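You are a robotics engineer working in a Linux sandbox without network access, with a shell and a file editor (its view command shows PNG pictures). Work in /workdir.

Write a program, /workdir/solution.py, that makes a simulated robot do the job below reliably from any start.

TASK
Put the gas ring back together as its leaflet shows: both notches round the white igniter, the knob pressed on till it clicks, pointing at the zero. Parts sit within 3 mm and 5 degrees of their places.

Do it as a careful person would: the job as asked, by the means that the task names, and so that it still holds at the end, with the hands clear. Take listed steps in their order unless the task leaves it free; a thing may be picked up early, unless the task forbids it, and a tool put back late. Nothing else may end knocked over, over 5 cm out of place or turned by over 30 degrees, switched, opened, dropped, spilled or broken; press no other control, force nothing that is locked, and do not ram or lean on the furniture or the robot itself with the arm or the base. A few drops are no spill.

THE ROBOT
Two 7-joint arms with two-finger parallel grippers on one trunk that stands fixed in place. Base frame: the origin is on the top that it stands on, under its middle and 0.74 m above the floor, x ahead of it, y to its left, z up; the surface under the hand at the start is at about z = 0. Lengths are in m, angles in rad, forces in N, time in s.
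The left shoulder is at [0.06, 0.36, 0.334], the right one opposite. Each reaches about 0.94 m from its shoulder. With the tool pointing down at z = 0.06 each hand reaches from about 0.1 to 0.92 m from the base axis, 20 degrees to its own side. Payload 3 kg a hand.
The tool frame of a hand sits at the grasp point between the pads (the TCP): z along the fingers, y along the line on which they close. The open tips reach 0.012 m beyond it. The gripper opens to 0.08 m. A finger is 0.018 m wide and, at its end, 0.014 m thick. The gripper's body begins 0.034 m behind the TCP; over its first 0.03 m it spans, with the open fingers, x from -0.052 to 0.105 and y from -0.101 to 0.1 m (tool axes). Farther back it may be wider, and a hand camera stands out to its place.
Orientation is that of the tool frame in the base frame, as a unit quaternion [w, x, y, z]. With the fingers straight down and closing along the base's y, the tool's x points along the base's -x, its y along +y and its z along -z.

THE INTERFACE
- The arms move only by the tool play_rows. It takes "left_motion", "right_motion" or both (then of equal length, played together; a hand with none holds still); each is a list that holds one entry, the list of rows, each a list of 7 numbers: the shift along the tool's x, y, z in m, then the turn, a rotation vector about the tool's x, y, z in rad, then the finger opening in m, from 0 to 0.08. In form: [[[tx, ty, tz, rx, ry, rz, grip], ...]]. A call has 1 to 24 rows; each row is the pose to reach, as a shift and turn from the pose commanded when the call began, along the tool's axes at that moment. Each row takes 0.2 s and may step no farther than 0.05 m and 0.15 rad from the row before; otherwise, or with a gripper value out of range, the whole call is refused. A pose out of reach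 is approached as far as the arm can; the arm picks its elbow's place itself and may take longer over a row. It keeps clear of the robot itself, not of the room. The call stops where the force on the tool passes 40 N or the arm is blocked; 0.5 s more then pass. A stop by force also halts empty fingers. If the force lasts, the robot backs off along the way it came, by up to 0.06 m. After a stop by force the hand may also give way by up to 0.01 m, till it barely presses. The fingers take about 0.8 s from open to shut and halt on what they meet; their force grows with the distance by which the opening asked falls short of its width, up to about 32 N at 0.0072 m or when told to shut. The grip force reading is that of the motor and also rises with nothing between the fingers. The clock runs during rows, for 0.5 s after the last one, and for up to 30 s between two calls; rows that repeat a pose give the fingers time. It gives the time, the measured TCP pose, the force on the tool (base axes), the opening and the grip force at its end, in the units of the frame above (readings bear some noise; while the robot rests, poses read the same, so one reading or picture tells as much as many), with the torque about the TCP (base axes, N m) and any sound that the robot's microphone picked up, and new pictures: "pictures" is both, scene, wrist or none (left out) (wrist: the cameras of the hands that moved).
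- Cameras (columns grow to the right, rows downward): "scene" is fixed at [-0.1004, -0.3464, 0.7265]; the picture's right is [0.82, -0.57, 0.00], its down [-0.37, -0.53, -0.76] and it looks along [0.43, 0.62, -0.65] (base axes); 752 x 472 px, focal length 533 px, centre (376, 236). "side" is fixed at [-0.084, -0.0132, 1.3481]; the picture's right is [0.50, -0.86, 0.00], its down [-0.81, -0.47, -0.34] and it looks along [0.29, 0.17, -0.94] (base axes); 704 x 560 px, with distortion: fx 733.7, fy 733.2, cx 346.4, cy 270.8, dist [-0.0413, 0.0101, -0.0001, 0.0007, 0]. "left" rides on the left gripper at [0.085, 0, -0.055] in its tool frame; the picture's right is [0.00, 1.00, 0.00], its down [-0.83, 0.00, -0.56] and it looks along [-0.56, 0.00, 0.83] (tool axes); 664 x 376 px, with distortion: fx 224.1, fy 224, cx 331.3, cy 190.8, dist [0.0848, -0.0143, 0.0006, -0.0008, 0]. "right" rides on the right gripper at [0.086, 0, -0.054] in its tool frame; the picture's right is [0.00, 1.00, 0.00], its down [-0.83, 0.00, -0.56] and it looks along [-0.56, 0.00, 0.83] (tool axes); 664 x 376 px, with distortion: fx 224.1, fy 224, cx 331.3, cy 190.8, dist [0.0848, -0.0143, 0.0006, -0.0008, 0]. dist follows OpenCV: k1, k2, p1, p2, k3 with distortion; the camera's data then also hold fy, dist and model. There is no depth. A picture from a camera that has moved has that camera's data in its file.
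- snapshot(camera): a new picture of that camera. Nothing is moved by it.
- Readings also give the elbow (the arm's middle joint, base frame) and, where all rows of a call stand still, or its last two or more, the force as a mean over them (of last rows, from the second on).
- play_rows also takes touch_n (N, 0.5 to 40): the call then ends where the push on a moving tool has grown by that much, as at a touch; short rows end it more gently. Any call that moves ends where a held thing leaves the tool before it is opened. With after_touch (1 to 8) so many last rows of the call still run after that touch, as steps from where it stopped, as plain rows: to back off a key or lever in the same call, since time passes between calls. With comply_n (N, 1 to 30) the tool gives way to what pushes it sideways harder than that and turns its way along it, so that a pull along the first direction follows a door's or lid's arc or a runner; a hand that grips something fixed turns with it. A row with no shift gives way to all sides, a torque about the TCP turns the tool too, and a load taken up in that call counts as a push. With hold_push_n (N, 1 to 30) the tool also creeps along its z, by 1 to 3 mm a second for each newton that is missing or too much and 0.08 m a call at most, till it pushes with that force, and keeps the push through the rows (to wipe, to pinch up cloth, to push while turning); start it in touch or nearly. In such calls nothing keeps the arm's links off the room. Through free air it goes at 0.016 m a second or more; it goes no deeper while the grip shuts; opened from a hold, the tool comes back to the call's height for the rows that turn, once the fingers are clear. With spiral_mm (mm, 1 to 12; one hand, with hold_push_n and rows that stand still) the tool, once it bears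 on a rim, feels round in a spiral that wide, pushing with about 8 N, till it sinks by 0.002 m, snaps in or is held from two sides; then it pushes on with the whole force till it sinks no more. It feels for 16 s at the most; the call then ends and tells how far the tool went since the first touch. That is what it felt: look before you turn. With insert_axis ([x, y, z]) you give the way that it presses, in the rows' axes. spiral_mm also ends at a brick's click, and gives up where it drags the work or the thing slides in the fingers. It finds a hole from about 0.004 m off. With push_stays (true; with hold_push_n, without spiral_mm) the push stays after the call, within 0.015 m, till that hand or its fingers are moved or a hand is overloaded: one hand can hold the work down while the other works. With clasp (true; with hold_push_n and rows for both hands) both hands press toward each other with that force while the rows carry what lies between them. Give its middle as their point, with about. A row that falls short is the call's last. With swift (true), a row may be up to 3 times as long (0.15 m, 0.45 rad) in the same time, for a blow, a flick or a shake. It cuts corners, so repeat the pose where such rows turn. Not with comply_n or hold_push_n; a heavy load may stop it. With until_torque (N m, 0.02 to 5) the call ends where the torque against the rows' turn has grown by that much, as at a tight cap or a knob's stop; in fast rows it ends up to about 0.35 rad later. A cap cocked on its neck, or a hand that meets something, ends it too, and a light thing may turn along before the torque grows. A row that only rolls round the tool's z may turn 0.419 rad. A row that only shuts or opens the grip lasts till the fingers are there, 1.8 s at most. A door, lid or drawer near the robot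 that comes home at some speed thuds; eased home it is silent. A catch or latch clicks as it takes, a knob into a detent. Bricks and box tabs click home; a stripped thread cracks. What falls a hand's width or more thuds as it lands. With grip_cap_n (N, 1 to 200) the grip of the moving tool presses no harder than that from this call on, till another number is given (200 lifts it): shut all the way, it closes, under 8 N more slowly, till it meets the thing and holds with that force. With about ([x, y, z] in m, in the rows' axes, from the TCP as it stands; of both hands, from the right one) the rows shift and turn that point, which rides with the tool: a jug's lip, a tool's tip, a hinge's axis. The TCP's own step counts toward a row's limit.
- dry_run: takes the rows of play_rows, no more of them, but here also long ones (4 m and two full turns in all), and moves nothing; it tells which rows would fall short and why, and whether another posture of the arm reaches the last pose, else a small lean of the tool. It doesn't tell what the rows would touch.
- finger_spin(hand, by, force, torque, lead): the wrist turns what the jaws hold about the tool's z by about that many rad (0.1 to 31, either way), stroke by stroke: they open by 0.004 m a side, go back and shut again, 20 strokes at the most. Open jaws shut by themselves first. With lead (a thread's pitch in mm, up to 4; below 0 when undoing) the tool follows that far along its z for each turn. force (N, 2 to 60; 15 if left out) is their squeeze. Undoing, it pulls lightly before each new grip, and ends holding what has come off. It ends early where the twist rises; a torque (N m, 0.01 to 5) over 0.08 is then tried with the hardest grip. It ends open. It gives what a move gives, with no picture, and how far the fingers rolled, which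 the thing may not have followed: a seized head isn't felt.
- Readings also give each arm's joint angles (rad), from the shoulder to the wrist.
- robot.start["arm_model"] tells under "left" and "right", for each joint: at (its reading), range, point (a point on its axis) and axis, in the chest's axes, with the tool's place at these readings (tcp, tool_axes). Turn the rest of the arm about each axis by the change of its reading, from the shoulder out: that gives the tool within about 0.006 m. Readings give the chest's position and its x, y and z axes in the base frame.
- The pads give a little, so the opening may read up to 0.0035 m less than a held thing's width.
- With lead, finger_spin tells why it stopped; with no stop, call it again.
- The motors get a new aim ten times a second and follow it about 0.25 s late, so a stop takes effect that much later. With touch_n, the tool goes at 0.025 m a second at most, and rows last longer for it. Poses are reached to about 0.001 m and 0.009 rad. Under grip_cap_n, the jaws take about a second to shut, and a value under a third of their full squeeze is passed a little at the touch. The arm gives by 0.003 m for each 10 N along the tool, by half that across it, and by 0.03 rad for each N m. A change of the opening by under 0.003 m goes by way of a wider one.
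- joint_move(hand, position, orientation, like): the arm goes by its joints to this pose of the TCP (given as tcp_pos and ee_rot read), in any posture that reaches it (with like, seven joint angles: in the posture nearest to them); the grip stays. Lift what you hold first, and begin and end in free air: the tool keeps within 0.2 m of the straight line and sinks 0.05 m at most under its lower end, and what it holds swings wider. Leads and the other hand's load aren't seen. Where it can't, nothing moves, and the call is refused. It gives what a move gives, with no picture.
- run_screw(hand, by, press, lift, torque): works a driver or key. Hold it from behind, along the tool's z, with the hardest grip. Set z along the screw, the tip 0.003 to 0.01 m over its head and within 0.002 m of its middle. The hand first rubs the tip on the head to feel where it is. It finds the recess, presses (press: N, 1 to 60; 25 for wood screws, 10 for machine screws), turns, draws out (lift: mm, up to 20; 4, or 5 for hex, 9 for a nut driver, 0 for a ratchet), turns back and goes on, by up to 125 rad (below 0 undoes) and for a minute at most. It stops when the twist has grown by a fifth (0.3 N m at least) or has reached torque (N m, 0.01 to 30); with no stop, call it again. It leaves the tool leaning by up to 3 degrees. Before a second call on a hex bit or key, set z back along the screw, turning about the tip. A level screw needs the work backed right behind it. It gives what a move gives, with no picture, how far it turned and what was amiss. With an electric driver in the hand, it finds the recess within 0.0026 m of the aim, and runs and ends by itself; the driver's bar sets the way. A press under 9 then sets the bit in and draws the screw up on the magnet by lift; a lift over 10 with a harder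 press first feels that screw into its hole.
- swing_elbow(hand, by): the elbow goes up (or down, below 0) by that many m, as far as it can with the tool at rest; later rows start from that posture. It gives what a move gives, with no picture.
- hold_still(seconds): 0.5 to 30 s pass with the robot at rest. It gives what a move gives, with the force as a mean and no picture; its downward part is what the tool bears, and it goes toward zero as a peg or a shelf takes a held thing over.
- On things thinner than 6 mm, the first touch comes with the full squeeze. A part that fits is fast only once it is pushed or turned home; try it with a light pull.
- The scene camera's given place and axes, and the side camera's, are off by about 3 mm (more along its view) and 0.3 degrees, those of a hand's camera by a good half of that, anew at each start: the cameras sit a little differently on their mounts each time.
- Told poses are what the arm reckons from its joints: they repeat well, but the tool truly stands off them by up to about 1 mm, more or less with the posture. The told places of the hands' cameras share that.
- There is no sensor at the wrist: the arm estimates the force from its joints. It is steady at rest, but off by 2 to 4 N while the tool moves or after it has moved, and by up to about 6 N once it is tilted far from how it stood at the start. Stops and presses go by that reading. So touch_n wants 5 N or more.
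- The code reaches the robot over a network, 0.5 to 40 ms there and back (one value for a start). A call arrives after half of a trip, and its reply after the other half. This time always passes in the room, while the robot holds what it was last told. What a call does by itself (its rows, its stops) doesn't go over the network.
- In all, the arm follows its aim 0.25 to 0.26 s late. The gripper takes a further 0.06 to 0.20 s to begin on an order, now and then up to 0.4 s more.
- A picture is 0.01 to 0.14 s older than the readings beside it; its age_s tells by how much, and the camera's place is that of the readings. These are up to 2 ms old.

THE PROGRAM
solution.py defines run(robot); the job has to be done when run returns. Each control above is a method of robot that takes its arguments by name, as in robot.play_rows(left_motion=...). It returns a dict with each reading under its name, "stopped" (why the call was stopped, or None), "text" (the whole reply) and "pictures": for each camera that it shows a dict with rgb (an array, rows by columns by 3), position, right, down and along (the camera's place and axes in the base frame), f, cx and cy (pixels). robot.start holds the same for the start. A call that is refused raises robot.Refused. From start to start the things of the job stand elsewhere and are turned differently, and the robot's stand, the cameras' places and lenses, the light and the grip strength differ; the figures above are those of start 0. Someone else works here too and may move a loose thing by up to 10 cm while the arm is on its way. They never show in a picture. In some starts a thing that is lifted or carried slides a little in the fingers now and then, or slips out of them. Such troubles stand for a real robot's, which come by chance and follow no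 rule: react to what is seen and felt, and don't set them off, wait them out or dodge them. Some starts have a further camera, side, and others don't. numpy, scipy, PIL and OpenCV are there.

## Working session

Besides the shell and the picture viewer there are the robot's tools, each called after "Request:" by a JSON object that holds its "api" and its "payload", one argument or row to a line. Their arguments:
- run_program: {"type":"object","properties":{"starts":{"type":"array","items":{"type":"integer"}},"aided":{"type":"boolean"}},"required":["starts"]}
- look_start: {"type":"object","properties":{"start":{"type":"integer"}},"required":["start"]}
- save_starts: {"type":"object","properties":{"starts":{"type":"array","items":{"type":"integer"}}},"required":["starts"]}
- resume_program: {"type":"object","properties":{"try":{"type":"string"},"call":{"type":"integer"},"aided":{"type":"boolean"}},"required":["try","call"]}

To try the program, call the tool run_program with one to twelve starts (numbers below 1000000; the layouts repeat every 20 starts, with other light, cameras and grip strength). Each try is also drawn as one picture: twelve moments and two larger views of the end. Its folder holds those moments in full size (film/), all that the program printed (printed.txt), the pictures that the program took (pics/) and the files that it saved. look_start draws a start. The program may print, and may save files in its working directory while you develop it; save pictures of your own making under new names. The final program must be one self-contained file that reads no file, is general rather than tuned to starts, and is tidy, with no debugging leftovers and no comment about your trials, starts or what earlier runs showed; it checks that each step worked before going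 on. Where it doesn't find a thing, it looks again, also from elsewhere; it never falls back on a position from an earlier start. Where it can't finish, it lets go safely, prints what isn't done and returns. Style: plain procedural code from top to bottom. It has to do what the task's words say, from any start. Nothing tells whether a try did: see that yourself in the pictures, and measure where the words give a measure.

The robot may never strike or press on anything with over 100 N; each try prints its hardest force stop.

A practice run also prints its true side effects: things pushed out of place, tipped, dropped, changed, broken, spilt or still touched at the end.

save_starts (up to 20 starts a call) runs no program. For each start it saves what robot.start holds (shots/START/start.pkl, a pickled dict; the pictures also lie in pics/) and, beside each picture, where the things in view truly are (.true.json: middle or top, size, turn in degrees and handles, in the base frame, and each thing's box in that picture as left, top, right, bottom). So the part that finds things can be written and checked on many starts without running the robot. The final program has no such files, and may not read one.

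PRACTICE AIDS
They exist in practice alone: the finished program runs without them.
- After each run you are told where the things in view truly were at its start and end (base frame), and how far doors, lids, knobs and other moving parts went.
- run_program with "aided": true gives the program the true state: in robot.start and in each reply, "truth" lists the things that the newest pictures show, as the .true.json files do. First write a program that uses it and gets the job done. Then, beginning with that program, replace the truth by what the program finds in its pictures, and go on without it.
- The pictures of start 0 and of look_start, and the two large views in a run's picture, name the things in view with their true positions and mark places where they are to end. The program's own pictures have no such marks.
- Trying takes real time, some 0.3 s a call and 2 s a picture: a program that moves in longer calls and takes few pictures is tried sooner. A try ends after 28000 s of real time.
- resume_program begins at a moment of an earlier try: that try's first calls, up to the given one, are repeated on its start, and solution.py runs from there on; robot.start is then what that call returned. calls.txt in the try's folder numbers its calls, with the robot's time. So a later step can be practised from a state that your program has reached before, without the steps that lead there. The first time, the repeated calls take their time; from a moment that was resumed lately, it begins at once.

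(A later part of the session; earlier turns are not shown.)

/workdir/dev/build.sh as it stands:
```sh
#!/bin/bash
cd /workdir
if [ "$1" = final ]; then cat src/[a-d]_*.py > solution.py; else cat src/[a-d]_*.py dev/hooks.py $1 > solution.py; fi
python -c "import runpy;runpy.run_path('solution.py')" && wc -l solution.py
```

```bash
cd /workdir && sed -n 30,135p runs/032_start74/log.txt | grep -E "CALL|LOWER|LETGO|sight_stove|watch" | cut -c1-330; grep MOUNT runs/032_start74/log.txt
```

```text
  127   f24 sight_stove stove v26/2 q0.83 [0.68 -0.38 0.05|-0.00 0.06 -0.02]  
  127  watch pan c70 (0.2 0.6 44.3|-0.3 -0.3 -0.2)  
  128   f27 sight_stove stove v27/3 q0.82 [0.57 -0.30 -0.04|-0.01 0.06 -0.02]  
  128  watch pan c72 (-0.4 -0.3 35.2|0.2 0.2 0.4)  
  130   f30 sight_stove stove v28/4 q0.80 [0.54 -0.30 -0.02|-0.03 0.05 -0.03]  
  130  watch pan c74 (-0.4 -0.6 30.5|0.3 0.1 -0.1)  
  131   f33 sight_stove stove v29/4 q0.81 [0.59 -0.34 0.01|-0.07 0.06 -0.04]  
  131  watch pan c76 (0.0 -0.1 28.1|-0.2 0.0 -0.1)  
  133 CALL 78 play_rows left [0.0, 1.6, 3.6] 0.0026 stopped in row 18 (left hand): the force on the tool changed by as much as was asked; the commanded pose now lies on the row's line, as far along as the tool got
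  137 LOWER pan True 
  197   f35 sight_stove stove v35/5 q0.83 [0.35 -0.09 -0.07|-0.08 -0.03 -0.04]  
  197 LETGO pan True (1.0 0.2 -0.3|0.1 -0.1 -0.3)
  236   f48 sight_stove stove v41/1 q0.82 [0.32 -0.02 0.46|0.01 0.01 -0.02]  
  236  watch crown c123 (0.3 -1.0 49.1|0.1 -0.1 0.3)  
  238   f51 sight_stove stove v42/2 q0.81 [0.36 -0.09 0.38|-0.06 -0.08 -0.00]  
  238  watch crown c125 (-0.2 0.4 30.0|0.1 0.1 -0.1)  
  240   f54 sight_stove stove v43/3 q0.77 [0.40 -0.01 0.39|-0.09 -0.12 0.00]  
  240  watch crown c127 (-0.0 0.2 20.2|0.1 0.1 -0.1)  
  241   f57 sight_stove stove v44/4 q0.78 [0.39 -0.01 0.43|-0.10 -0.15 0.02]  
  241  watch crown c129 (0.3 -0.3 14.7|-0.2 0.1 0.2)  
  243   f60 sight_stove stove v45/4 q0.78 [0.44 -0.00 0.44|-0.09 -0.12 0.00]  
  243  watch crown c131 (0.2 -0.1 13.4|-0.2 0.1 0.2)  
  244 CALL 133 play_rows left [-0.1, 0.5, 1.7] 0.0566 stopped in row 4 (left hand): the force on the tool changed by as much as was asked; the commanded pose now lies on the row's line, as far along as the tool got
  246 LOWER crown False 
  248   f64 sight_stove stove v47/4 q0.79 [0.40 0.02 0.37|-0.10 -0.14 0.01]  
  248  watch crown c137 (-0.7 0.6 18.3|0.1 -0.1 -0.1)  
  249   f67 sight_stove stove v48/4 q0.79 [0.40 -0.02 0.37|-0.11 -0.13 0.01]  
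  249  watch crown c139 (-0.6 -0.2 13.1|0.1 -0.1 -0.1)  
  251 CALL 141 play_rows left [-0.8, 1.1, 1.9] 0.0566 stopped in row 4 (left hand): the force on the tool changed by as much as was asked; the commanded pose now lies on the row's line, as far along as the tool got
  252 LOWER crown False 
  254   f71 sight_stove stove v50/4 q0.78 [0.39 -0.01 0.42|-0.09 -0.11 0.01]  
  254  watch crown c145 (-1.2 -0.1 17.7|0.2 -0.0 0.0)  
  256   f74 sight_stove stove v51/4 q0.78 [0.36 -0.02 0.45|-0.09 -0.14 0.01]  
  256  watch crown c147 (0.1 -0.5 13.7|0.2 -0.1 -0.0)  
  257 CALL 149 play_rows left [-0.2, 0.7, 1.3] 0.0566 stopped in row 6 (left hand): the force on the tool changed by as much as was asked; the commanded pose now lies on the row's line, as far along as the tool got
  259 LOWER crown False 
  261   f78 sight_stove stove v53/4 q0.79 [0.41 -0.09 0.43|-0.12 -0.13 -0.00]  
  261  watch crown c153 (-0.2 -0.3 17.6|0.2 0.1 0.1)  
  262   f81 sight_stove stove v54/4 q0.78 [0.41 -0.06 0.43|-0.11 -0.14 0.00]  
  262  watch crown c155 (-0.1 -0.0 13.4|0.2 0.0 0.1)  
  264 CALL 157 play_rows left [0.2, 1.1, 1.7] 0.0566 stopped in row 6 (left hand): the force on the tool changed by as much as was asked; the commanded pose now lies on the row's line, as far along as the tool got
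  265 LOWER crown False 
  267   f85 sight_stove stove v56/4 q0.78 [0.41 0.01 0.41|-0.10 -0.16 0.02]  
  267  watch crown c161 (-0.5 -0.8 18.3|0.2 0.0 -0.6)  
  269   f88 sight_stove stove v57/4 q0.78 [0.46 0.02 0.33|-0.09 -0.13 0.01]  
  269  watch crown c163 (0.3 0.1 12.9|0.2 -0.0 -0.0)  
  273 LOWER crown True 
  278   f90 sight_stove stove v60/2 q0.90 [0.45 -0.03 0.44|-0.07 -0.10 0.02]  
  278 LETGO crown True (0.4 1.0 0.0|-0.2 0.2 0.2)
   17 MOUNT [0.65 -0.22 -1.77|-0.20 0.15 -0.06] [-0.92 -1.00 -2.29|-0.09 0.00 0.07]
   64 MOUNT [1.16 -0.50 -1.67|-0.14 0.14 -0.07] [-1.12 -1.19 -1.99|-0.03 0.10 0.07]
```

```bash
cd /workdir && for s in 71 76 77 79; do echo == $s; grep -E "CALL.*touch|LOWER|LETGO" runs/032_start$s/log.txt | cut -c1-260; done
```

```text
== 71
  135 LOWER pan True 
  156 LETGO pan True (0.5 0.4 -0.7|0.8 -0.7 -0.0)
  189 LOWER crown True 
  194 LETGO crown True (-0.3 0.4 -0.1|0.0 -0.1 -0.2)
  223 LOWER cap True 
  227 LETGO cap True (-0.1 0.1 -0.0|-0.0 -0.1 -0.3)
  265 LOWER support True 
  269 LETGO support True (0.4 -0.1 -0.8|-0.1 -0.1 -0.0)
  307 LOWER star True 
  312 LETGO star True (0.1 -0.0 -0.2|-0.2 0.1 -0.0)
  360 LOWER collar True 
  365 LETGO collar True (0.4 -0.3 0.5|0.0 0.2 0.3)
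  489 LOWER knob False 
  500 LOWER knob False 
  510 LOWER knob True 
  515 LETGO knob True (-0.1 -0.0 -0.0|0.3 -0.0 0.1)
== 76
  146 LOWER pan False 
  155 LOWER pan False 
  165 LOWER pan True 
  185 LETGO pan True (0.5 0.0 -0.5|0.4 -0.6 -0.0)
  235 LOWER crown True 
  240 LETGO crown True (0.2 0.3 0.3|0.1 0.1 -0.2)
  274 LOWER cap True 
  278 LETGO cap True (-0.4 0.2 0.0|-0.0 -0.1 0.0)
  332 LOWER support True 
  337 LETGO support True (-0.4 -0.1 -0.5|0.1 0.0 -0.1)
  366 LOWER star True 
  370 LETGO star True (0.2 0.1 0.0|-0.4 0.0 0.1)
  427 LOWER collar True 
  431 LETGO collar True (0.2 -0.4 -0.1|-0.0 0.0 0.2)
  484 LOWER knob True 
  489 LETGO knob True (-0.1 0.1 0.0|0.6 0.2 0.1)
== 77
  138 LOWER pan True 
  177 LETGO pan True (0.3 -0.2 -0.5|-0.4 -0.3 -0.3)
  227 LOWER crown False 
  236 LOWER crown True 
  241 LETGO crown True (-0.1 0.1 0.3|-0.2 -0.1 0.2)
  287 LOWER cap True 
  292 LETGO cap True (-0.0 0.1 0.1|0.0 0.1 -0.2)
  344 LOWER support True 
  349 LETGO support True (0.2 0.2 -0.4|-0.1 0.0 0.0)
  394 LOWER star True 
  399 LETGO star True (0.2 -0.1 0.3|-0.3 0.2 0.0)
  436 LOWER collar True 
  440 LETGO collar True (-0.4 -0.1 0.2|0.0 0.1 0.2)
  480 LOWER knob True 
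  484 LETGO knob True (-0.0 0.1 -0.1|-0.2 0.1 -0.0)
== 79
  133 LOWER pan True 
  170 LETGO pan True (0.1 -0.5 -0.4|-1.9 -0.3 -0.2)
  215 LOWER crown True 
  219 LETGO crown True (0.3 -0.4 -0.1|0.1 -0.1 -0.2)
  287 LOWER cap True 
  292 LETGO cap True (0.2 0.3 -0.1|0.0 -0.0 0.1)
  446 LOWER support False 
  454 LOWER support True 
  459 LETGO support True (0.1 0.2 -0.5|0.1 -0.1 -0.0)
  502 LOWER star True 
  506 LETGO star True (-0.3 0.3 0.3|0.2 0.0 0.1)
  560 LOWER collar True 
  564 LETGO collar True (-0.2 0.5 0.3|-0.0 0.0 -0.1)
  613 LOWER knob True 
  618 LETGO knob True (-0.1 -0.5 0.2|-0.7 0.2 -0.2)
```

```bash
cd /workdir && cat src/a_geometry.py
```

```text
"""Put a gas ring back together in the order that its leaflet shows.

The hand cameras survey the table and find every thing by fitting its shape to the edges in
their pictures. Each part is picked up, lined up by sight over its seat, lowered by touch and
looked at again once it is let go. Poses are 4 x 4 matrices in the base frame, in metres.
"""
import contextlib
import functools
import itertools

import cv2
import numpy as np
from numpy.linalg import inv, norm
from scipy.ndimage import maximum_filter1d
from scipy.signal import fftconvolve
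from scipy.spatial.transform import Rotation

MM = 0.001
DEG = np.pi / 180


# ---------------------------------------------------------------- geometry

def frame(x=0.0, y=0.0, z=0.0, yaw=0.0, pitch=0.0, roll=0.0):
    pose = np.eye(4)
    pose[:3, :3] = Rotation.from_euler('ZYX', [yaw, pitch, roll]).as_matrix()
    pose[:3, 3] = x, y, z
    return pose


def pose_of_step(step):
    """The pose for a shift and a rotation vector, given as six numbers."""
    pose = frame(*step[:3])
    pose[:3, :3] = Rotation.from_rotvec(step[3:]).as_matrix()
    return pose


def step_between(first, second):
    """The shift and rotation vector from one pose to another, in the axes of the first."""
    change = inv(first) @ second
    return np.r_[change[:3, 3], Rotation.from_matrix(change[:3, :3]).as_rotvec()]


def apply(pose, points):
    return points @ pose[:3, :3].T + pose[:3, 3]


def raised(pose, height):
    return frame(z=height) @ pose


def wrapped(angle, period=2 * np.pi):
    return (angle + period / 2) % period - period / 2


def unit(vectors):
    return vectors / (norm(vectors, axis=-1, keepdims=True) + 1e-12)


def block(x0, x1, y0, y1, z0, z1, turn=0):
    """A box in mm, turned about z by so many degrees: (kind, place, low, high)."""
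    return 'block', frame(yaw=turn * DEG), np.array([x0, y0, z0]) * MM, np.array([x1, y1, z1]) * MM


def tube(inner, outer, z0, z1, x=0, y=0, notch=0):
    """An upright tube in mm, cut away for so many degrees to both sides of its x axis.

    Its bounds are those of the radius, of the angle from the x axis and of the height.
    """
    low = np.array([inner * MM if inner else -1, notch * DEG if notch else -1, z0 * MM])
    return 'tube', frame(x * MM, y * MM), low, np.array([outer * MM, 4, z1 * MM])


def inside(solids, points):
    found = np.zeros(points.shape[:-1], bool)
    for kind, place, low, high in solids:
        local = apply(inv(place), points)
        if kind == 'tube':
            flat = local[..., 0] + 1j * local[..., 1]
            local = np.stack([abs(flat), abs(np.angle(flat)), local[..., 2]], -1)
        found |= ((local >= low) & (local <= high)).all(-1)
    return found


def blocked(solids, eye, rays, grow=0.0):
    """Which of the lines from eye to eye + ray meet a solid; notches count as filled."""
    found = np.zeros(len(rays), bool)
    for kind, place, low, high in solids:
        start = apply(inv(place), eye)
        way = rays @ place[:3, :3] + 1e-12
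        one, other = (low - grow - start) / way, (high + grow - start) / way
        enter, leave = np.minimum(one, other).clip(0), np.maximum(one, other).clip(None, 1)
        if kind == 'block':
            found |= enter.max(1) < leave.min(1)
            continue
        speed = (way[:, :2] ** 2).sum(1)
        nearest = -way[:, :2] @ start[:2] / speed
        miss = start[:2] @ start[:2] - nearest ** 2 * speed
        outer, inner = (np.sqrt((max(radius, 0) ** 2 - miss).clip(0) / speed)
                        for radius in (high[0] + grow, low[0] - grow))
        enter = np.maximum(enter[:, 2], nearest - outer)
        leave = np.minimum(leave[:, 2], nearest + outer)
        found |= (enter < leave) & ((enter < nearest - inner) | (leave > nearest + inner))
    return found


# ---------------------------------------------------------------- shapes

# An edge sample is a row of seven: its point, its direction and how it shows in a picture.
CREASE, OUTLINE, DARK_LINE, BRIGHT_LINE = range(4)
NO_SAMPLES = np.zeros((0, 7))
ON_EDGE = frame(-11 * MM, 0, 17.75 * MM, pitch=90 * DEG)


def line_samples(start, end, look, spacing=2.5 * MM):
    start, end = np.array(start), np.array(end)
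    count = int(np.clip(norm(end - start) / spacing, 2, 48))
    return np.array([[*(start + (end - start) * (i + 0.5) / count), *unit(end - start), look]
                     for i in range(count)])


def arc_samples(radius, z, start, end, look):
    count = int(np.clip(abs(end - start) * radius / (2 * MM), 5, 100))
    angles = start + (end - start) * (np.arange(count) + 0.5) / count
    sense = np.sign(end - start)
    return np.array([[radius * c, radius * s, z, -s * sense, c * sense, 0, look]
                     for c, s in zip(np.cos(angles), np.sin(angles))])


def moved_samples(pose, samples):
    return np.c_[apply(pose, samples[:, :3]), samples[:, 3:6] @ pose[:3, :3].T, samples[:, 6]]


def edges_of(solids, look):
    """Samples on the edges of the joined solids; level ones have the material on their left."""
    found = []
    for kind, place, (a0, b0, z0), (a1, b1, z1) in solids:
        pieces = []
        if kind == 'block':
            corners = [(a0, b0), (a1, b0), (a1, b1), (a0, b1)]
            sides = list(zip(corners, corners[1:] + corners[:1]))
            pieces += [line_samples([*c, z0], [*c, z1], look) for c in corners]
        else:
            cut = max(b0, 0)
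            left, right = np.array([[np.cos(cut), np.sin(cut)], [np.cos(cut), -np.sin(cut)]])
            sides = [(a0 * left, a1 * left), (a1 * right, a0 * right)] if cut else []
            pieces += [arc_samples(a1, z, cut, 2 * np.pi - cut, look) for z in (z0, z1)]
            pieces += [arc_samples(a0, z, 2 * np.pi - cut, cut, look) for z in (z0, z1) if a0 > 0]
        pieces += [line_samples([*p, z], [*q, z], look) for p, q in sides for z in (z0, z1)]
        found.append(moved_samples(place, np.vstack(pieces)))
    samples = np.vstack(found)
    upright = abs(samples[:, 5:6]) > 0.5
    u = np.where(upright, [1, 0, 0], [0, 0, 1])
    v = np.cross(samples[:, 3:6], u)
    filled = sum(inside(solids, samples[:, :3] + 0.2 * MM * (i * u + j * v)).astype(int)
                 for i in (-1, 1) for j in (-1, 1))
    return samples[filled % 2 == 1]


def make_shape(solids, edges, face, symmetry, tint=None, marks=NO_SAMPLES, mouth=NO_SAMPLES,
               plain=()):
    """face: height in mm of the edges to search for. symmetry: the turn in degrees that changes
    nothing, 0 for any. tint: mixes of colour channels, one of which is lower on the thing than
    round it. marks: the samples that tell how a round thing is turned. mouth: where its notch
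    breaks an edge. plain: the radii in mm at which its top shows no edge.
    """
    outline = edges[abs(edges[:, 2] - face * MM) < 0.01 * MM]
    radius, top = norm(edges[:, :2], axis=1).max(), edges[:, 2].max()
    rings = [arc_samples(r * MM, top, 0, 2 * np.pi, CREASE) for r in plain]
    spots = np.mgrid[-radius:radius:1.5 * MM, -radius:radius:1.5 * MM, :1].reshape(3, -1).T
    layers = [spots + [0, 0, z - 0.01 * MM] for z in {solid[3][2] for solid in solids}]
    return {'solids': solids, 'edges': np.vstack([edges, marks]), 'outline': outline,
            'marks': marks, 'mouth': mouth, 'plain': np.vstack([NO_SAMPLES] + rings),
            'cover': np.vstack([layer[inside(solids, layer)] for layer in layers]),
            'face': face * MM, 'symmetry': symmetry * DEG, 'tint': tint, 'radius': radius,
            'top': top}


def build_shapes():
    """Each part stands on z = 0 and is turned as it will be on the stove, whose origin is under
    the burner, with x toward the igniter and y away from the knob.
    """
    quarters = (0, 90, 180, 270)
    dark, blue, red = [[0.7, 0.3, 0], [0, 0.3, 0.7]], [[1, 0, -1]], [[-1, 1, 0]]

    body = [block(-99, 99, -147.1, 95.1, 10.3, 55.6), block(-97.9, 97.9, -145.9, 93.9, 55.6, 57)]
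    fittings = [tube(15.2, 20.8, 58, 73.6), tube(0, 2, 58, 82.4, x=28),
                tube(0, 8.8, 58, 64, y=-119), tube(0, 2.8, 64, 79.3, y=-119)]
    fittings += [tube(0, 7.95, 58.5, 63.5, x, y) for x in (-78, 78) for y in (-78, 78)]
    stove_edges = np.vstack([edges_of(body, OUTLINE), edges_of(fittings, CREASE)])

    pan = [tube(22.3, 33.1, 0, 3, notch=11.3), tube(33.1, 60.1, 0, 3), tube(60.1, 62.4, 0, 13.1)]
    pan_edges = edges_of(pan, CREASE)
    pan_notch = abs(norm(pan_edges[:, :2], axis=1) - 29 * MM) < 6 * MM
    pan_mouth = arc_samples(22.3 * MM, 3 * MM, -8 * DEG, 8 * DEG, CREASE)

    crown = [tube(11.4, 14.1, 0, 10.4), tube(11.4, 22.8, 10.4, 22),
             tube(22.8, 28.6, 10.4, 22, notch=11.2)]
    crown_edges = edges_of(crown, CREASE)
    crown_notch = abs(norm(crown_edges[:, :2], axis=1) - 25.2 * MM) < 3 * MM
    crown_mouth = arc_samples(28.5 * MM, 22 * MM, -8 * DEG, 8 * DEG, CREASE)
    slot = line_samples([26.2 * MM, 0, 22 * MM], [28.6 * MM, 0, 22 * MM], DARK_LINE)
    slots = np.vstack([moved_samples(frame(yaw=a * DEG), slot) for a in range(20, 345, 12)])

    cap = [tube(0, 9.1, 0, 7.8), tube(0, 28.85, 7.8, 12.2), tube(0, 19, 12.2, 13.9)]

    support = [tube(0, 3, 0, 8.7, x, y) for x in (-78, 78) for y in (-78, 78)]
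    star = [tube(18.4, 24.5, 8, 11.8)]
    for turn in quarters:
        support += [block(74.55, 81.4, -81.4, 81.4, 8.7, 16.5, turn),
                    block(75, 81.1, -3, 3, 16.5, 41.5, turn),
                    block(34, 81.1, -3, 3, 41.5, 50.1, turn)]
        star += [block(20, 52, -6.8, 6.8, 8, 11.8, turn), block(40.3, 52, 4.3, 6.8, 0, 8, turn),
                 block(40.3, 52, -6.8, -4.3, 0, 8, turn)]

    collar = [tube(10.3, 20.4, 0, 8.2)]

    knob = [tube(0, 17.75, 0.4, 20.7), tube(0, 16.6, 20.7, 22)]
    pointer = line_samples(*np.array([[-4, 0, 22.35], [-16, 0, 22.35]]) * MM, BRIGHT_LINE, 0.5 * MM)

    upturned_crown = [tube(11.4, 28.6, 0, 11.6), tube(11.4, 14.1, 11.6, 22)]
    upturned_cap = [tube(0, 19, 0, 1.7), tube(0, 28.85, 1.7, 6.1), tube(0, 9.1, 6.1, 13.9)]
    upturned_knob = [tube(0, 16.6, 0.3, 1.6), tube(0, 17.75, 1.6, 22)]
    stem = arc_samples(9.1 * MM, 13.9 * MM, 0, 2 * np.pi, CREASE)
    bore = arc_samples(4 * MM, 22 * MM, 0, 2 * np.pi, CREASE).repeat(2, 0)
    cap_underside = np.vstack([edges_of(upturned_cap, OUTLINE), stem])
    knob_underside = np.vstack([edges_of(upturned_knob, OUTLINE), bore])
    wheel = [(kind, ON_EDGE, low, high) for kind, _, low, high in knob]
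    waist = edges_of([block(-10.6, 11, -17.75, 17.75, 0, 17.75)], OUTLINE)
    wheel_edges = np.vstack([moved_samples(ON_EDGE, edges_of(knob, OUTLINE)),
                             waist[waist[:, 2] > 17.7 * MM]])

    return {
        'stove': make_shape(body + fittings, stove_edges, 55.6, 360, blue),
        'pan': make_shape(pan, pan_edges[~pan_notch], 13.1, 360,
                          marks=pan_edges[pan_notch], mouth=pan_mouth),
        'crown': make_shape(crown, crown_edges[~crown_notch], 22, 360,
                            marks=np.vstack([crown_edges[crown_notch], slots]), mouth=crown_mouth,
                            plain=(15, 17, 19)),
        'cap': make_shape(cap, edges_of(cap, OUTLINE), 12.2, 0, dark, plain=(10, 12, 14, 16)),
        'support': make_shape(support, edges_of(support, OUTLINE), 16.5, 90, dark),
        'star': make_shape(star, edges_of(star, CREASE), 11.8, 90),
        'collar': make_shape(collar, edges_of(collar, CREASE), 8.2, 0, red),
        'knob': make_shape(knob, edges_of(knob, OUTLINE), 20.7, 360, dark, pointer),
        'upturned crown': make_shape(upturned_crown, edges_of(upturned_crown, CREASE), 11.6, 0),
        'upturned cap': make_shape(upturned_cap, cap_underside, 6.1, 0, dark),
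        'upturned knob': make_shape(upturned_knob, knob_underside, 22, 0, dark),
        'knob on edge': make_shape(wheel, wheel_edges, 17.75, 360, dark),
    }


SHAPES = build_shapes()


def shift_between(name, first, second):
    """How far the points of a thing move between two poses."""
    points = SHAPES[name]['edges'][:, :3]
    return apply(second, points) - apply(first, points)


def finger_solids(width):
    """The fingers at this opening and the underside of the gripper's body, in the tool frame."""
    half = width / 2 / MM
    solids = [block(-19, 19, -104, 104, -70, -35)]
    for turn in (0, 180):
        solids += [block(-9, 9, half, half + 14, -7, 12, turn),
                   block(-10, 10, half + 5, half + 20, -15, -6, turn),
                   block(-10, 10, half + 9, half + 25, -23, -14, turn),
                   block(-11, 11, half + 7, half + 27, -40, -22, turn)]
    return solids


@functools.lru_cache
def hand_points(*widths):
    """Points all over the hand and wrist in the tool frame, with the fingers at these openings."""
    solids = [block(-22, 22, -103, 103, -70, -33), block(-32, 32, -105, 105, -120, -70),
              block(-56, -26, -20, 20, -86, -45), block(73, 115, -22, 22, -88, -49),
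              block(30, 80, -22, 22, -100, -70), block(-48, 48, -97, 97, -160, -112),
              block(-58, 58, -58, 58, -270, -160)]
    solids += [solid for width in widths for solid in finger_solids(width)[1:]]
    found = []
    for _, place, low, high in solids:
        spacing = 7 * MM if high[2] > -0.1 else 20 * MM
        steps = [np.linspace(a, b, int((b - a) / spacing) + 2) for a, b in zip(low, high)]
        points = np.array(list(itertools.product(*steps)))
        found.append(apply(place, points[((points == low) | (points == high)).any(1)]))
    return np.vstack(found)
```

```bash
cd /workdir && cat src/b_vision.py
```

```text
# ---------------------------------------------------------------- seeing

HANDS = ('left', 'right')
CAMERA_MOUNT = frame(0.085, 0, -0.0551, yaw=90 * DEG, roll=-np.arcsin(0.5622))

# How far a fit may move a thing: mm along x, y and z, then degrees about them.
SPREAD_UNITS = np.array([MM, MM, MM, DEG, DEG, DEG])
STANDING = np.array([4, 4, 0, 0, 0, 3]) * SPREAD_UNITS
LYING = np.array([2, 2, 0.7, 0.15, 0.15, 3]) * SPREAD_UNITS
LOOSE = np.array([4, 4, 4, 7, 7, 4]) * SPREAD_UNITS
KNOWN = np.array([1.2, 1.2, 0.8, 0.15, 0.15, 0.25]) * SPREAD_UNITS
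SEATED = np.array([1, 1, 0.7, 0.7, 0.7, 2]) * SPREAD_UNITS
MOUNTED = np.array([2, 2, 3, 0.2, 0.2, 0.2]) * SPREAD_UNITS
# These four are in the axes of the tool that holds the thing.
GRIPPED = np.array([0.7, 1.5, 0.15, 0.3, 0.3, 3]) * SPREAD_UNITS
FIRM = np.array([0.2, 0.3, 0.15, 0.4, 0.4, 0.5]) * SPREAD_UNITS
SLID = np.array([3.1, 0.4, 3.1, 1, 6, 5]) * SPREAD_UNITS
DROOPING = np.array([3.1, 0.4, 3.1, 5, 6, 5]) * SPREAD_UNITS

SCATTER = np.random.default_rng(0).normal(size=(1500, 6)) * (np.arange(1500) % 15 > 0)[:, None]


def make_view(world, hand, picture, width):
    """A hand camera's picture without its distortion, with the tool's pose at that moment."""
    lens = np.array([[picture['f'], 0, picture['cx']],
                     [0, picture.get('fy', picture['f']), picture['cy']], [0, 0, 1]], float)
    rgb = np.asarray(picture['rgb'], np.float32)
    lookup = cv2.initUndistortRectifyMap(lens, np.array(picture.get('dist', [0] * 5), float),
                                         None, lens, rgb.shape[1::-1], cv2.CV_32FC1)
    valid = cv2.remap(np.ones(rgb.shape[:2], np.uint8), *lookup, cv2.INTER_NEAREST)
    camera = frame(*picture['position'])
    axes = np.array([picture['right'], picture['down'], picture['along']], float).T
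    camera[:3, :3] = Rotation.from_matrix(axes).as_matrix()
    image = blur(cv2.remap(rgb, *lookup, cv2.INTER_CUBIC), 0.6).clip(0)
    return {'hand': hand, 'width': width, 'lens': lens, 'mounts': world['mounts'],
            'tool': camera @ inv(CAMERA_MOUNT), 'image': image, 'load': {},
            'grain': np.median(abs(np.diff(image, axis=1))),
            'valid': cv2.erode(valid, np.ones((11, 11)), borderValue=0) > 0}


def blur(image, sigma):
    return cv2.GaussianBlur(image, (0, 0), sigma)


def camera_of(view):
    return view['tool'] @ view['mounts'][view['hand']]


def project(view, pose, points):
    seen = apply(inv(camera_of(view)) @ pose, points) @ view['lens'].T
    return np.where(seen[:, 2:] > 0.01, seen[:, :2] / seen[:, 2:].clip(0.01), -1)


def visible(view, pose, points, others):
    """Which points of a thing are in the picture and hidden by neither fingers nor others."""
    column, row = project(view, pose, points).astype(int).T
    rows, columns = view['valid'].shape
    seen = view['valid'][row.clip(0, rows - 1), column.clip(0, columns - 1)]
    things = {**others, **view['load']}
    screens = [(SHAPES[name]['solids'], place) for name, place in things.items()]
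    for solids, place in screens + [(finger_solids(view['width']), view['tool'])]:
        eye = (inv(place) @ camera_of(view))[:3, 3]
        rays = apply(inv(place) @ pose, points[seen]) - eye
        seen[seen] = ~blocked(solids, eye, rays - 3 * MM * unit(rays), 0.5 * MM)
    return seen


def edge_profiles(view, shape, samples, pose, others, offsets):
    """How strongly the picture shows each visible sample, at these offsets across it in pixels.

    Returns the samples' indices, pixels, normals and strengths from 0 to 1.
    """
    eye = (inv(pose) @ camera_of(view))[:3, 3]
    index = np.flatnonzero(visible(view, pose, samples[:, :3], others))
    index = index[~blocked(shape['solids'], eye, samples[index, :3] - eye, -0.2 * MM)]
    rays = unit(samples[index, :3] - eye)
    aside = 0.002 * unit(np.cross(samples[index, 3:6], rays))
    outward = (blocked(shape['solids'], eye, rays - aside).astype(int)
               - blocked(shape['solids'], eye, rays + aside))
    keep = (samples[index, 6] != OUTLINE) | (outward != 0)
    index, outward = index[keep], outward[keep, None]
    points, directions, look = samples[index, :3], samples[index, 3:6], samples[index, 6:]
    pixels = project(view, pose, points)
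    along = project(view, pose, points + 0.7 * MM * directions) - pixels
    normals = unit(along)[:, ::-1] * [1, -1]
    if not len(index):
        return index, pixels, normals, np.zeros((0, len(offsets)))

    def colours(shift, smear):
        spots = (pixels + shift * normals)[:, None] + offsets[:, None] * normals[:, None]
        return sum(cv2.remap(view['image'], np.float32(spots + k * smear[:, None]), None,
                             cv2.INTER_CUBIC) for k in (-1, 0, 1)) / 3

    before, after = colours(-0.7, along), colours(0.7, along)
    rise = after - before
    contrast = np.sqrt((rise ** 2).mean(2) + 3 * rise.var(2))
    if shape['tint'] is not None:
        tinted = np.max([rise @ mix * outward for mix in shape['tint']], 0)
        contrast = np.where(look == OUTLINE, tinted, contrast)
    if (look >= DARK_LINE).any():
        beside = project(view, pose, points + 2.2 * MM * np.cross(directions, [0, 0, 1]))
        width = abs(((beside - pixels) * normals).sum(1, keepdims=True)).clip(1.5)
        left, middle, right = (colours(k * width, normals * width / 4).mean(2) for k in (-1, 0, 1))
        sign = np.where(look == DARK_LINE, -1, 1)
        ridge = sign * (middle - (left + right) / 2) - 0.35 * abs(left - right)
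        contrast = np.where(look >= DARK_LINE, ridge, contrast)
    faint = 0.5 + 4 * view['grain'] + 0.03 * after.mean((1, 2)).clip(0)[:, None]
    return index, pixels, normals, contrast.clip(0) / (contrast.clip(0) + faint)


def match_edges(view, shape, pose, others, span):
    """The picture's best edge within span pixels of each visible sample.

    Returns the samples' points, the edges as planes through the camera, and their strengths.
    """
    samples, offsets = shape['edges'], np.arange(-span, span + 0.1, 0.25)
    index, pixels, normals, power = edge_profiles(view, shape, samples, pose, others, offsets)
    left, middle, right = power[:, :-2], power[:, 1:-1], power[:, 2:]
    peaks = middle * ((middle >= left) & (middle > right))
    best = (peaks * np.exp(-0.5 * (offsets[1:-1] / span) ** 2)).argmax(1)
    chosen = np.arange(len(best)), best
    left, middle, right, peaks = left[chosen], middle[chosen], right[chosen], peaks[chosen]
    fraction = (right - left) / (2 * (2 * middle - left - right).clip(1e-6))
    found = pixels + normals * (offsets[best + 1] + 0.25 * fraction.clip(-1, 1))[:, None]
    planes = np.c_[normals, -(normals * found).sum(1)] @ view['lens']
    return samples[index, :3], planes, ((peaks - 0.2) / 0.25).clip(0, 1)


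def edge_rates(view, pose, axes, points, planes):
    """How many pixels the points lie off their edges, and how fast that changes with a step of
    the thing (along axes given in its frame) and with a step of the camera.
    """
    to_camera = inv(camera_of(view)) @ pose
    seen = apply(to_camera, points)
    slope = planes / seen[:, 2:]
    own = slope @ (to_camera @ axes)[:3, :3]
    return ((slope * seen).sum(1), np.c_[own, np.cross(apply(inv(axes), points), own)],
            -np.c_[slope, np.cross(seen, slope)])


def rough_step(shape, views, pose, axes, spread, others, taken):
    """The step, in units of the spread, that lays the most samples on edges. Many steps are
    tried, and again more closely round the best, so that a neighbouring edge is no trap.
    """
    offsets = np.arange(-20, 20.1, 0.5)
    rates, peaks = [], []
    for view in views:
        samples = shape['edges'][::1 + len(shape['edges']) * len(views) // 1200]
        index, pixels, normals, power = edge_profiles(view, shape, samples, pose, others, offsets)
        planes = np.c_[normals, -(normals * pixels).sum(1)] @ view['lens']
        rates.append(edge_rates(view, pose, axes, samples[index, :3], planes)[1] * spread)
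        peaks.append((power - 0.15).clip(0) * (power == maximum_filter1d(power, 3)))
    rates, peaks = np.vstack(rates), np.vstack(peaks)
    if len(rates) < 10:
        return np.zeros(6)
    peaks[:, :6] = peaks[:, -6:] = 0
    steps = SCATTER * (0.4 if taken.any() else 1)
    for width in (2.5, 1.8, 1.3, 1.0, 0.8):
        reward = np.max([np.roll(peaks, k, 1) * np.exp(-(k / width) ** 2 / 8)
                         for k in range(-6, 7)], 0)
        columns = np.rint(2 * (steps @ rates.T - offsets[0])).astype(int).clip(0, len(offsets) - 1)
        score = reward[np.arange(len(rates)), columns].mean(1)
        score = score - 0.004 * ((taken + steps) ** 2).sum(1)
        best = steps[np.unique(-score, return_index=True)[1][:60]]
        firmness = rates.T @ rates / len(rates) / (0.35 * width) ** 2 + 9 * np.eye(6)
        steps = best.repeat(15, 0) + SCATTER[:15 * len(best)] @ inv(np.linalg.cholesky(firmness))
    return best[0]


def aim_pointer(views, pose, others):
    """Turn the knob by the direction of its pointer alone, which no error of place disturbs."""
    shape = {**SHAPES['knob'], 'edges': SHAPES['knob']['marks']}
    for span in (4, 3, 2):
        firmness, pull = 0.002, 0.0
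        for view in views:
            points, planes, strength = match_edges(view, shape, pose, others, span)
            error, own, _ = edge_rates(view, pose, np.eye(4), points, planes)
            shift, turn = strength * own[:, 1], strength * own[:, 5] * DEG
            turn -= shift * (shift @ turn) / (shift @ shift + 1e-9)
            firmness, pull = firmness + turn @ turn, pull - turn @ (strength * error)
        pose = pose @ frame(yaw=np.clip(pull / firmness, -5, 5) * DEG)
    return pose


def fit(name, views, pose, spread, others, axes=np.eye(4), calibrate=False):
    """Move a thing's pose till its edges lie on those in the views; with calibrate, move the
    cameras on their mounts too. Returns the pose and the share of its edges that were found.
    """
    total = np.zeros(18)
    for _ in range(0 if calibrate else 1 + (spread[0] > 3 * MM)):
        step = rough_step(SHAPES[name], views, pose, axes, spread, others, total[:6])
        total[:6] += step
        pose = pose @ axes @ pose_of_step(step * spread) @ inv(axes)
    spread = np.r_[spread, MOUNTED * calibrate, MOUNTED * calibrate]
    for span in (6, 4, 3, 2, 1.5) if calibrate else (2, 1.5):
        matches = [match_edges(view, SHAPES[name], pose, others, span) for view in views]
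        for scale in (0.6, 0.4, 0.3, 0.3):
            normal, pull, agreed = np.eye(18), -total, []
            for view, (points, planes, strength) in zip(views, matches):
                error, own, mount = edge_rates(view, pose, axes, points, planes)
                mounts = [mount * (view['hand'] == hand) for hand in HANDS]
                rates = np.hstack([own] + mounts) * spread
                weight = 0.4 * strength / (1 + (error / (scale * span)) ** 2)
                normal = normal + rates.T * weight @ rates
                pull = pull - rates.T * weight @ error
                agreed += list(strength * np.exp(-(error / 0.9) ** 4))
            step = np.linalg.solve(normal, pull)
            total += step
            steps = (step * spread).reshape(3, 6)
            pose = pose @ axes @ pose_of_step(steps[0]) @ inv(axes)
            for hand, change in zip(HANDS, steps[1:]):
                views[0]['mounts'][hand] = views[0]['mounts'][hand] @ pose_of_step(change)
    if name == 'knob':
        pose = aim_pointer(views, pose, others)
    return pose, sum(agreed) / (len(agreed) + 5)


def evidence(name, views, samples, pose, others):
    """For each sample, how far the views speak for an edge there (above 0) or against one."""
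    score = np.zeros(len(samples))
    for view in views:
        index, _, _, power = edge_profiles(view, SHAPES[name], samples, pose, others, np.zeros(1))
        score[index] += (power[:, 0] - 0.25) / len(views)
    return score


def turn_to_marks(name, views, pose, others):
    """Turn a round part about its axis so that its notch, slots or pointer match the views.

    Also returns by how much that turn beats every clearly different one.
    """
    marks, mouth = SHAPES[name]['marks'], SHAPES[name]['mouth']
    if not len(marks):
        return pose, np.inf
    angles = np.arange(360) * DEG
    samples = np.vstack([moved_samples(frame(yaw=a), np.vstack([marks, mouth])) for a in angles])
    signs = np.r_[np.ones(len(marks)), -np.ones(len(mouth))]
    score = evidence(name, views, samples, pose, others).reshape(360, -1) @ signs
    best = angles[score.argmax()]
    rivals = abs(wrapped(angles - best)) > (8 if name == 'crown' else 20) * DEG
    return pose @ frame(yaw=best), score.max() - score[rivals].max()


def past_fingers(view):
    """The mask of the pixels that show the room and not the hand."""
    if 'open' not in view:
        rows, columns = view['valid'].shape
        row, column = np.mgrid[2:rows:4, 2:columns:4]
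        mount = view['mounts'][view['hand']]
        rays = np.dstack([column, row, np.ones_like(row)]) @ (mount[:3, :3] @ inv(view['lens'])).T
        hand = blocked(finger_solids(view['width']), mount[:3, 3], rays.reshape(-1, 3), 3.5 * MM)
        hand = cv2.resize(np.float32(hand.reshape(row.shape)), (columns, rows))
        view['open'] = np.float32(view['valid'] & (hand == 0))
    return view['open']


def flatten(view, image, grid, z):
    """Lay an image of this view onto a level grid (corner, cell, counts) at height z."""
    corner, cell, counts = grid
    cells = np.array([[0, cell, corner[0]], [cell, 0, corner[1]], [0, 0, z], [0, 0, 1]])
    return cv2.warpPerspective(image, view['lens'] @ inv(camera_of(view))[:3] @ cells,
                               (int(counts[1]), int(counts[0])),
                               flags=cv2.INTER_LINEAR | cv2.WARP_INVERSE_MAP)


def grid_points(grid):
    corner, cell, counts = grid
    return corner + cell * np.dstack(np.indices(counts))


def likely_poses(name, views, low, high, floor):
    """The places between two corners where a thing lying level on this floor best explains
    the edges that the views agree on.
    """
    shape = SHAPES[name]
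    cell = 6 * MM if name == 'stove' else 2 * MM
    grid = np.array(low), cell, ((np.array(high) - low) / cell).astype(int)
    spots = grid_points(grid)
    signed = shape['tint'] is not None
    field, weights = 0, 1e-6
    for view in views:
        levels = np.log(view['image'] + 15)
        levels = levels @ np.float32(shape['tint']).mean(0) if signed else levels.mean(2)
        flat = flatten(view, np.dstack([levels, past_fingers(view)]), grid, floor + shape['face'])
        along_x, along_y = np.gradient(blur(flat[..., 0], 0.6))
        slope = along_x + 1j * along_y
        eye = camera_of(view)[:3, 3]
        weight = cv2.erode(flat[..., 1], np.ones((5, 5))) > 0.99
        weight = weight / (((spots - eye[:2]) ** 2).sum(2) + eye[2] ** 2) ** 3
        direction = np.exp(1j * np.angle(slope) * (1 if signed else 2))
        field = field + weight * direction * abs(slope) / (abs(slope) + (0.1 if signed else 0.03))
        weights = weights + weight
    field = np.complex64(field / weights)
    half = int(shape['radius'] / cell) + 2
    turns = shape['symmetry'] and not len(shape['marks'])
    angles = np.arange(0, shape['symmetry'], 1.5 * cell / shape['radius']) if turns else [0.0]
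    peaks = []
    for angle in angles:
        outline = moved_samples(frame(yaw=angle), shape['outline'])
        kernel = np.zeros((2 * half + 1, 2 * half + 1), np.complex64)
        np.add.at(kernel, tuple(np.rint(half - outline[:, :2] / cell).astype(int).T),
                  (outline[:, 4] + 1j * outline[:, 3]) ** (1 if signed else 2) / len(outline))
        score = np.float32(fftconvolve(field, kernel, 'same').real)
        tops = (score == cv2.dilate(score, np.ones((7, 7)))) & (score > max(0.08, score.max() / 2))
        peaks += [(value, *spot, angle) for value, spot in zip(score[tops], spots[tops])]
    poses = []
    for _, x, y, angle in sorted(peaks, reverse=True):
        if len(poses) < 6 and all(norm(pose[:2, 3] - [x, y]) > 4 * cell for pose in poses):
            poses.append(frame(x, y, floor, angle))
    return poses


def best_views(name, views, pose, others, count):
    """The views that show the most of a thing from nearest by."""
    def worth(view):
        share = visible(view, pose, SHAPES[name]['outline'][::3, :3], others).mean()
        return share ** 2 / norm(camera_of(view)[:3, 3] - pose[:3, 3])
    return sorted(views, key=worth, reverse=True)[:count]


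def recognise(name, views, pose, spread, others, axes=np.eye(4)):
    """Fit a thing from a rough guess. Returns its pose and how well the views bear it out."""
    marks, plain = SHAPES[name]['marks'], SHAPES[name]['plain']
    views = best_views(name, views, pose, others, 3)
    pose, quality = fit(name, views, pose, spread, others, axes)
    if len(marks):
        pose, lead = turn_to_marks(name, views, pose, others)
        pose, quality = fit(name, views, pose, spread / 2, others, axes)
        if name == 'knob' and lead < 3:
            quality *= 0.5
    if len(plain):
        quality -= 2 * max(0, 0.08 + evidence(name, views, plain, pose, others).mean())
    return pose, quality


def detect(name, views, low, high, others):
    """The best pose for a thing that stands between two corners of the table, with its quality."""
    found = [recognise(name, views, pose, STANDING, others)
             for pose in likely_poses(name, views, low, high, 0)
             if all(norm(pose[:2, 3] - place[:2, 3]) > 0.02 for place in others.values())]
    return max(found, key=lambda pair: pair[1], default=(None, 0.0))


# ---------------------------------------------------------------- the room

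CELL = 2.5 * MM
LEAFLET_LEAN, LEAFLET_TOP = np.tan(30 * DEG), 0.27
PEG_TOP = 0.122


def texture(view):
    """The fine detail of a view at even contrast, with the mask of what counts as a 4th channel."""
    mask = past_fingers(view)[..., None]
    levels = np.log(blur(view['image'], 0.8) + 15)
    grey = levels.mean(2)
    detail = np.dstack([grey, 1.5 * (levels[..., 0] - levels[..., 2]), 3 * (levels[..., 1] - grey)])
    detail -= np.median(detail, axis=(0, 1))
    detail = (detail - blur(detail * mask, 4) / (blur(mask, 4)[..., None] + 1e-3)) * mask
    return np.dstack([detail / np.sqrt(blur((detail ** 2).sum(2), 3) + 0.04 ** 2)[..., None], mask])


def agreement(views, textures, grid, z):
    """How well the views agree, cell by cell, that there is a marked surface at height z."""
    layers = np.array([flatten(view, image, grid, z) for view, image in zip(views, textures)])
    count, squares = layers[..., 3].sum(0), (layers[..., :3] ** 2).sum((0, 3))
    shared = ((layers[..., :3].sum(0) ** 2).sum(2) - squares) / (count * (count - 1)).clip(1)
    return blur(shared, 1.8).clip(0) / (blur(squares / count.clip(1), 1.8) + 0.06) * (count > 2.5)


def leaflet_heights(views, grid, nearest):
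    """The heights of the leaflets that lean along the back of the table, beyond x = nearest,
    and of the wall behind them. The ends of the grid, which the views show badly, count as taken.
    """
    corner, _, (_, columns) = grid
    textures = [texture(view) for view in views]
    levels = np.arange(0.03, 0.15, 3 * MM)
    strips = [((nearest + z * LEAFLET_LEAN, corner[1]), CELL, (50, columns)) for z in levels]
    score = np.mean([agreement(views, textures, *layer) ** 2 for layer in zip(strips, levels)], 0)
    feet = cv2.blur(score ** 2, (81, 1)).argmax(0)
    taken = np.uint8([score[feet, np.arange(columns)] > 0.16])
    taken = cv2.morphologyEx(taken, cv2.MORPH_CLOSE, np.ones((1, 17)))
    taken = cv2.morphologyEx(taken, cv2.MORPH_OPEN, np.ones((1, 51)))
    feet = np.where(taken, feet, np.median(feet))
    taken |= abs(np.arange(columns) - columns / 2) > 0.3 * columns
    behind = grid_points(grid)[..., 0] - nearest
    heights = taken * ((behind - CELL * feet) / LEAFLET_LEAN).clip(0, LEAFLET_TOP)
    return np.where(behind > 0.29, 1.0, heights)


def stand_heights(views, grid, stove, farthest):
    """The heights of the green stands, whose thin pegs count as a block over the whole stand."""
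    total = 0
    for view in views:
        mask = past_fingers(view)
        green = np.log(view['image'][..., 1] + 5) - np.log(view['image'][..., 0] + 5)
        green -= np.median(green)
        total = total + flatten(view, np.dstack([green * mask, mask]), grid, 0.02)
    spots = grid_points(grid)
    green = total[..., 0] > 0.1 * total[..., 1].clip(1)
    green &= (abs(spots[..., 1] - stove[1, 3]) > 0.22) & (spots[..., 0] < farthest)
    green = cv2.morphologyEx(np.uint8(green), cv2.MORPH_CLOSE, np.ones((7, 7)))
    green = cv2.morphologyEx(green, cv2.MORPH_OPEN, np.ones((9, 9)))
    stands = np.zeros(green.shape, np.float32)
    for contour in cv2.findContours(green, cv2.RETR_EXTERNAL, cv2.CHAIN_APPROX_SIMPLE)[0]:
        cv2.fillConvexPoly(stands, cv2.convexHull(contour), 1.0)
    return np.maximum(0.025 * stands, PEG_TOP * cv2.erode(stands, np.ones((11, 11))))


def map_room(views, stove):
    """A grid round the stove with the heights of what stands there and isn't part of the job."""
    grid = np.array([-0.1, stove[1, 3] - 0.7]), CELL, (380, 560)
    back = apply(stove, SHAPES['stove']['outline'][:, :3])[:, 0].max()
    return grid, np.maximum(leaflet_heights(views, grid, back),
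                            stand_heights(views, grid, stove, back + 0.03))


def cells_of(grid, points):
    corner, cell, counts = grid
    cells = np.rint((points[:, :2] - corner) / cell).astype(int)
    return tuple(cells.clip(0, np.array(counts) - 1).T)


def others_than(world, name):
    return {other: pose for other, pose in world['poses'].items() if other != name}


def obstacles(world, name, margin):
    """The height map of all but the named part, widened by the margin; bare table counts as -1."""
    grid, heights = world['room']
    heights = np.float32(np.where(heights > 0, heights, -1))
    for other, pose in others_than(world, name).items():
        points = apply(pose, SHAPES[other]['cover'])
        np.maximum.at(heights, cells_of(grid, points), points[:, 2])
    size = 2 * round(margin / CELL) + 1
    return grid, cv2.dilate(heights, cv2.getStructuringElement(cv2.MORPH_ELLIPSE, (size, size)))


def overlaps(height_map, points):
    """How far each point lies under the surface of a height map."""
    grid, heights = height_map
    return heights[cells_of(grid, points)] - points[:, 2]
```

```bash
cd /workdir && rm -rf src_bak32 && cp -r src src_bak32 && dev/build.sh final && grep -n -E "open\(|truth|pickle|_log|print\(" solution.py; python - <<'E'
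import ast,re
s=open('/workdir/solution.py').read();t=ast.parse(s)
names=[n.name for n in t.body if isinstance(n,ast.FunctionDef)]
for n in t.body:
    if isinstance(n,ast.Assign):
        names+=[x.id for tg in n.targets for x in ast.walk(tg) if isinstance(x,ast.Name)]
print([n for n in names if len(re.findall(r'\b'+n+r'\b',s))<2])
E
python -m pyflakes solution.py 2>&1 | head
```

```text
1768 solution.py
1068:def is_in_the_open(world, shape, pose):
1142:                   if is_in_the_open(world, shape, guess)]
1761:        print('The robot refused a move:', refusal)
1768:    print('Not fitted: ' + ', '.join(missing) if missing else 'The gas ring is back together.')
['run']
python3.13: No module named pyflakes
```

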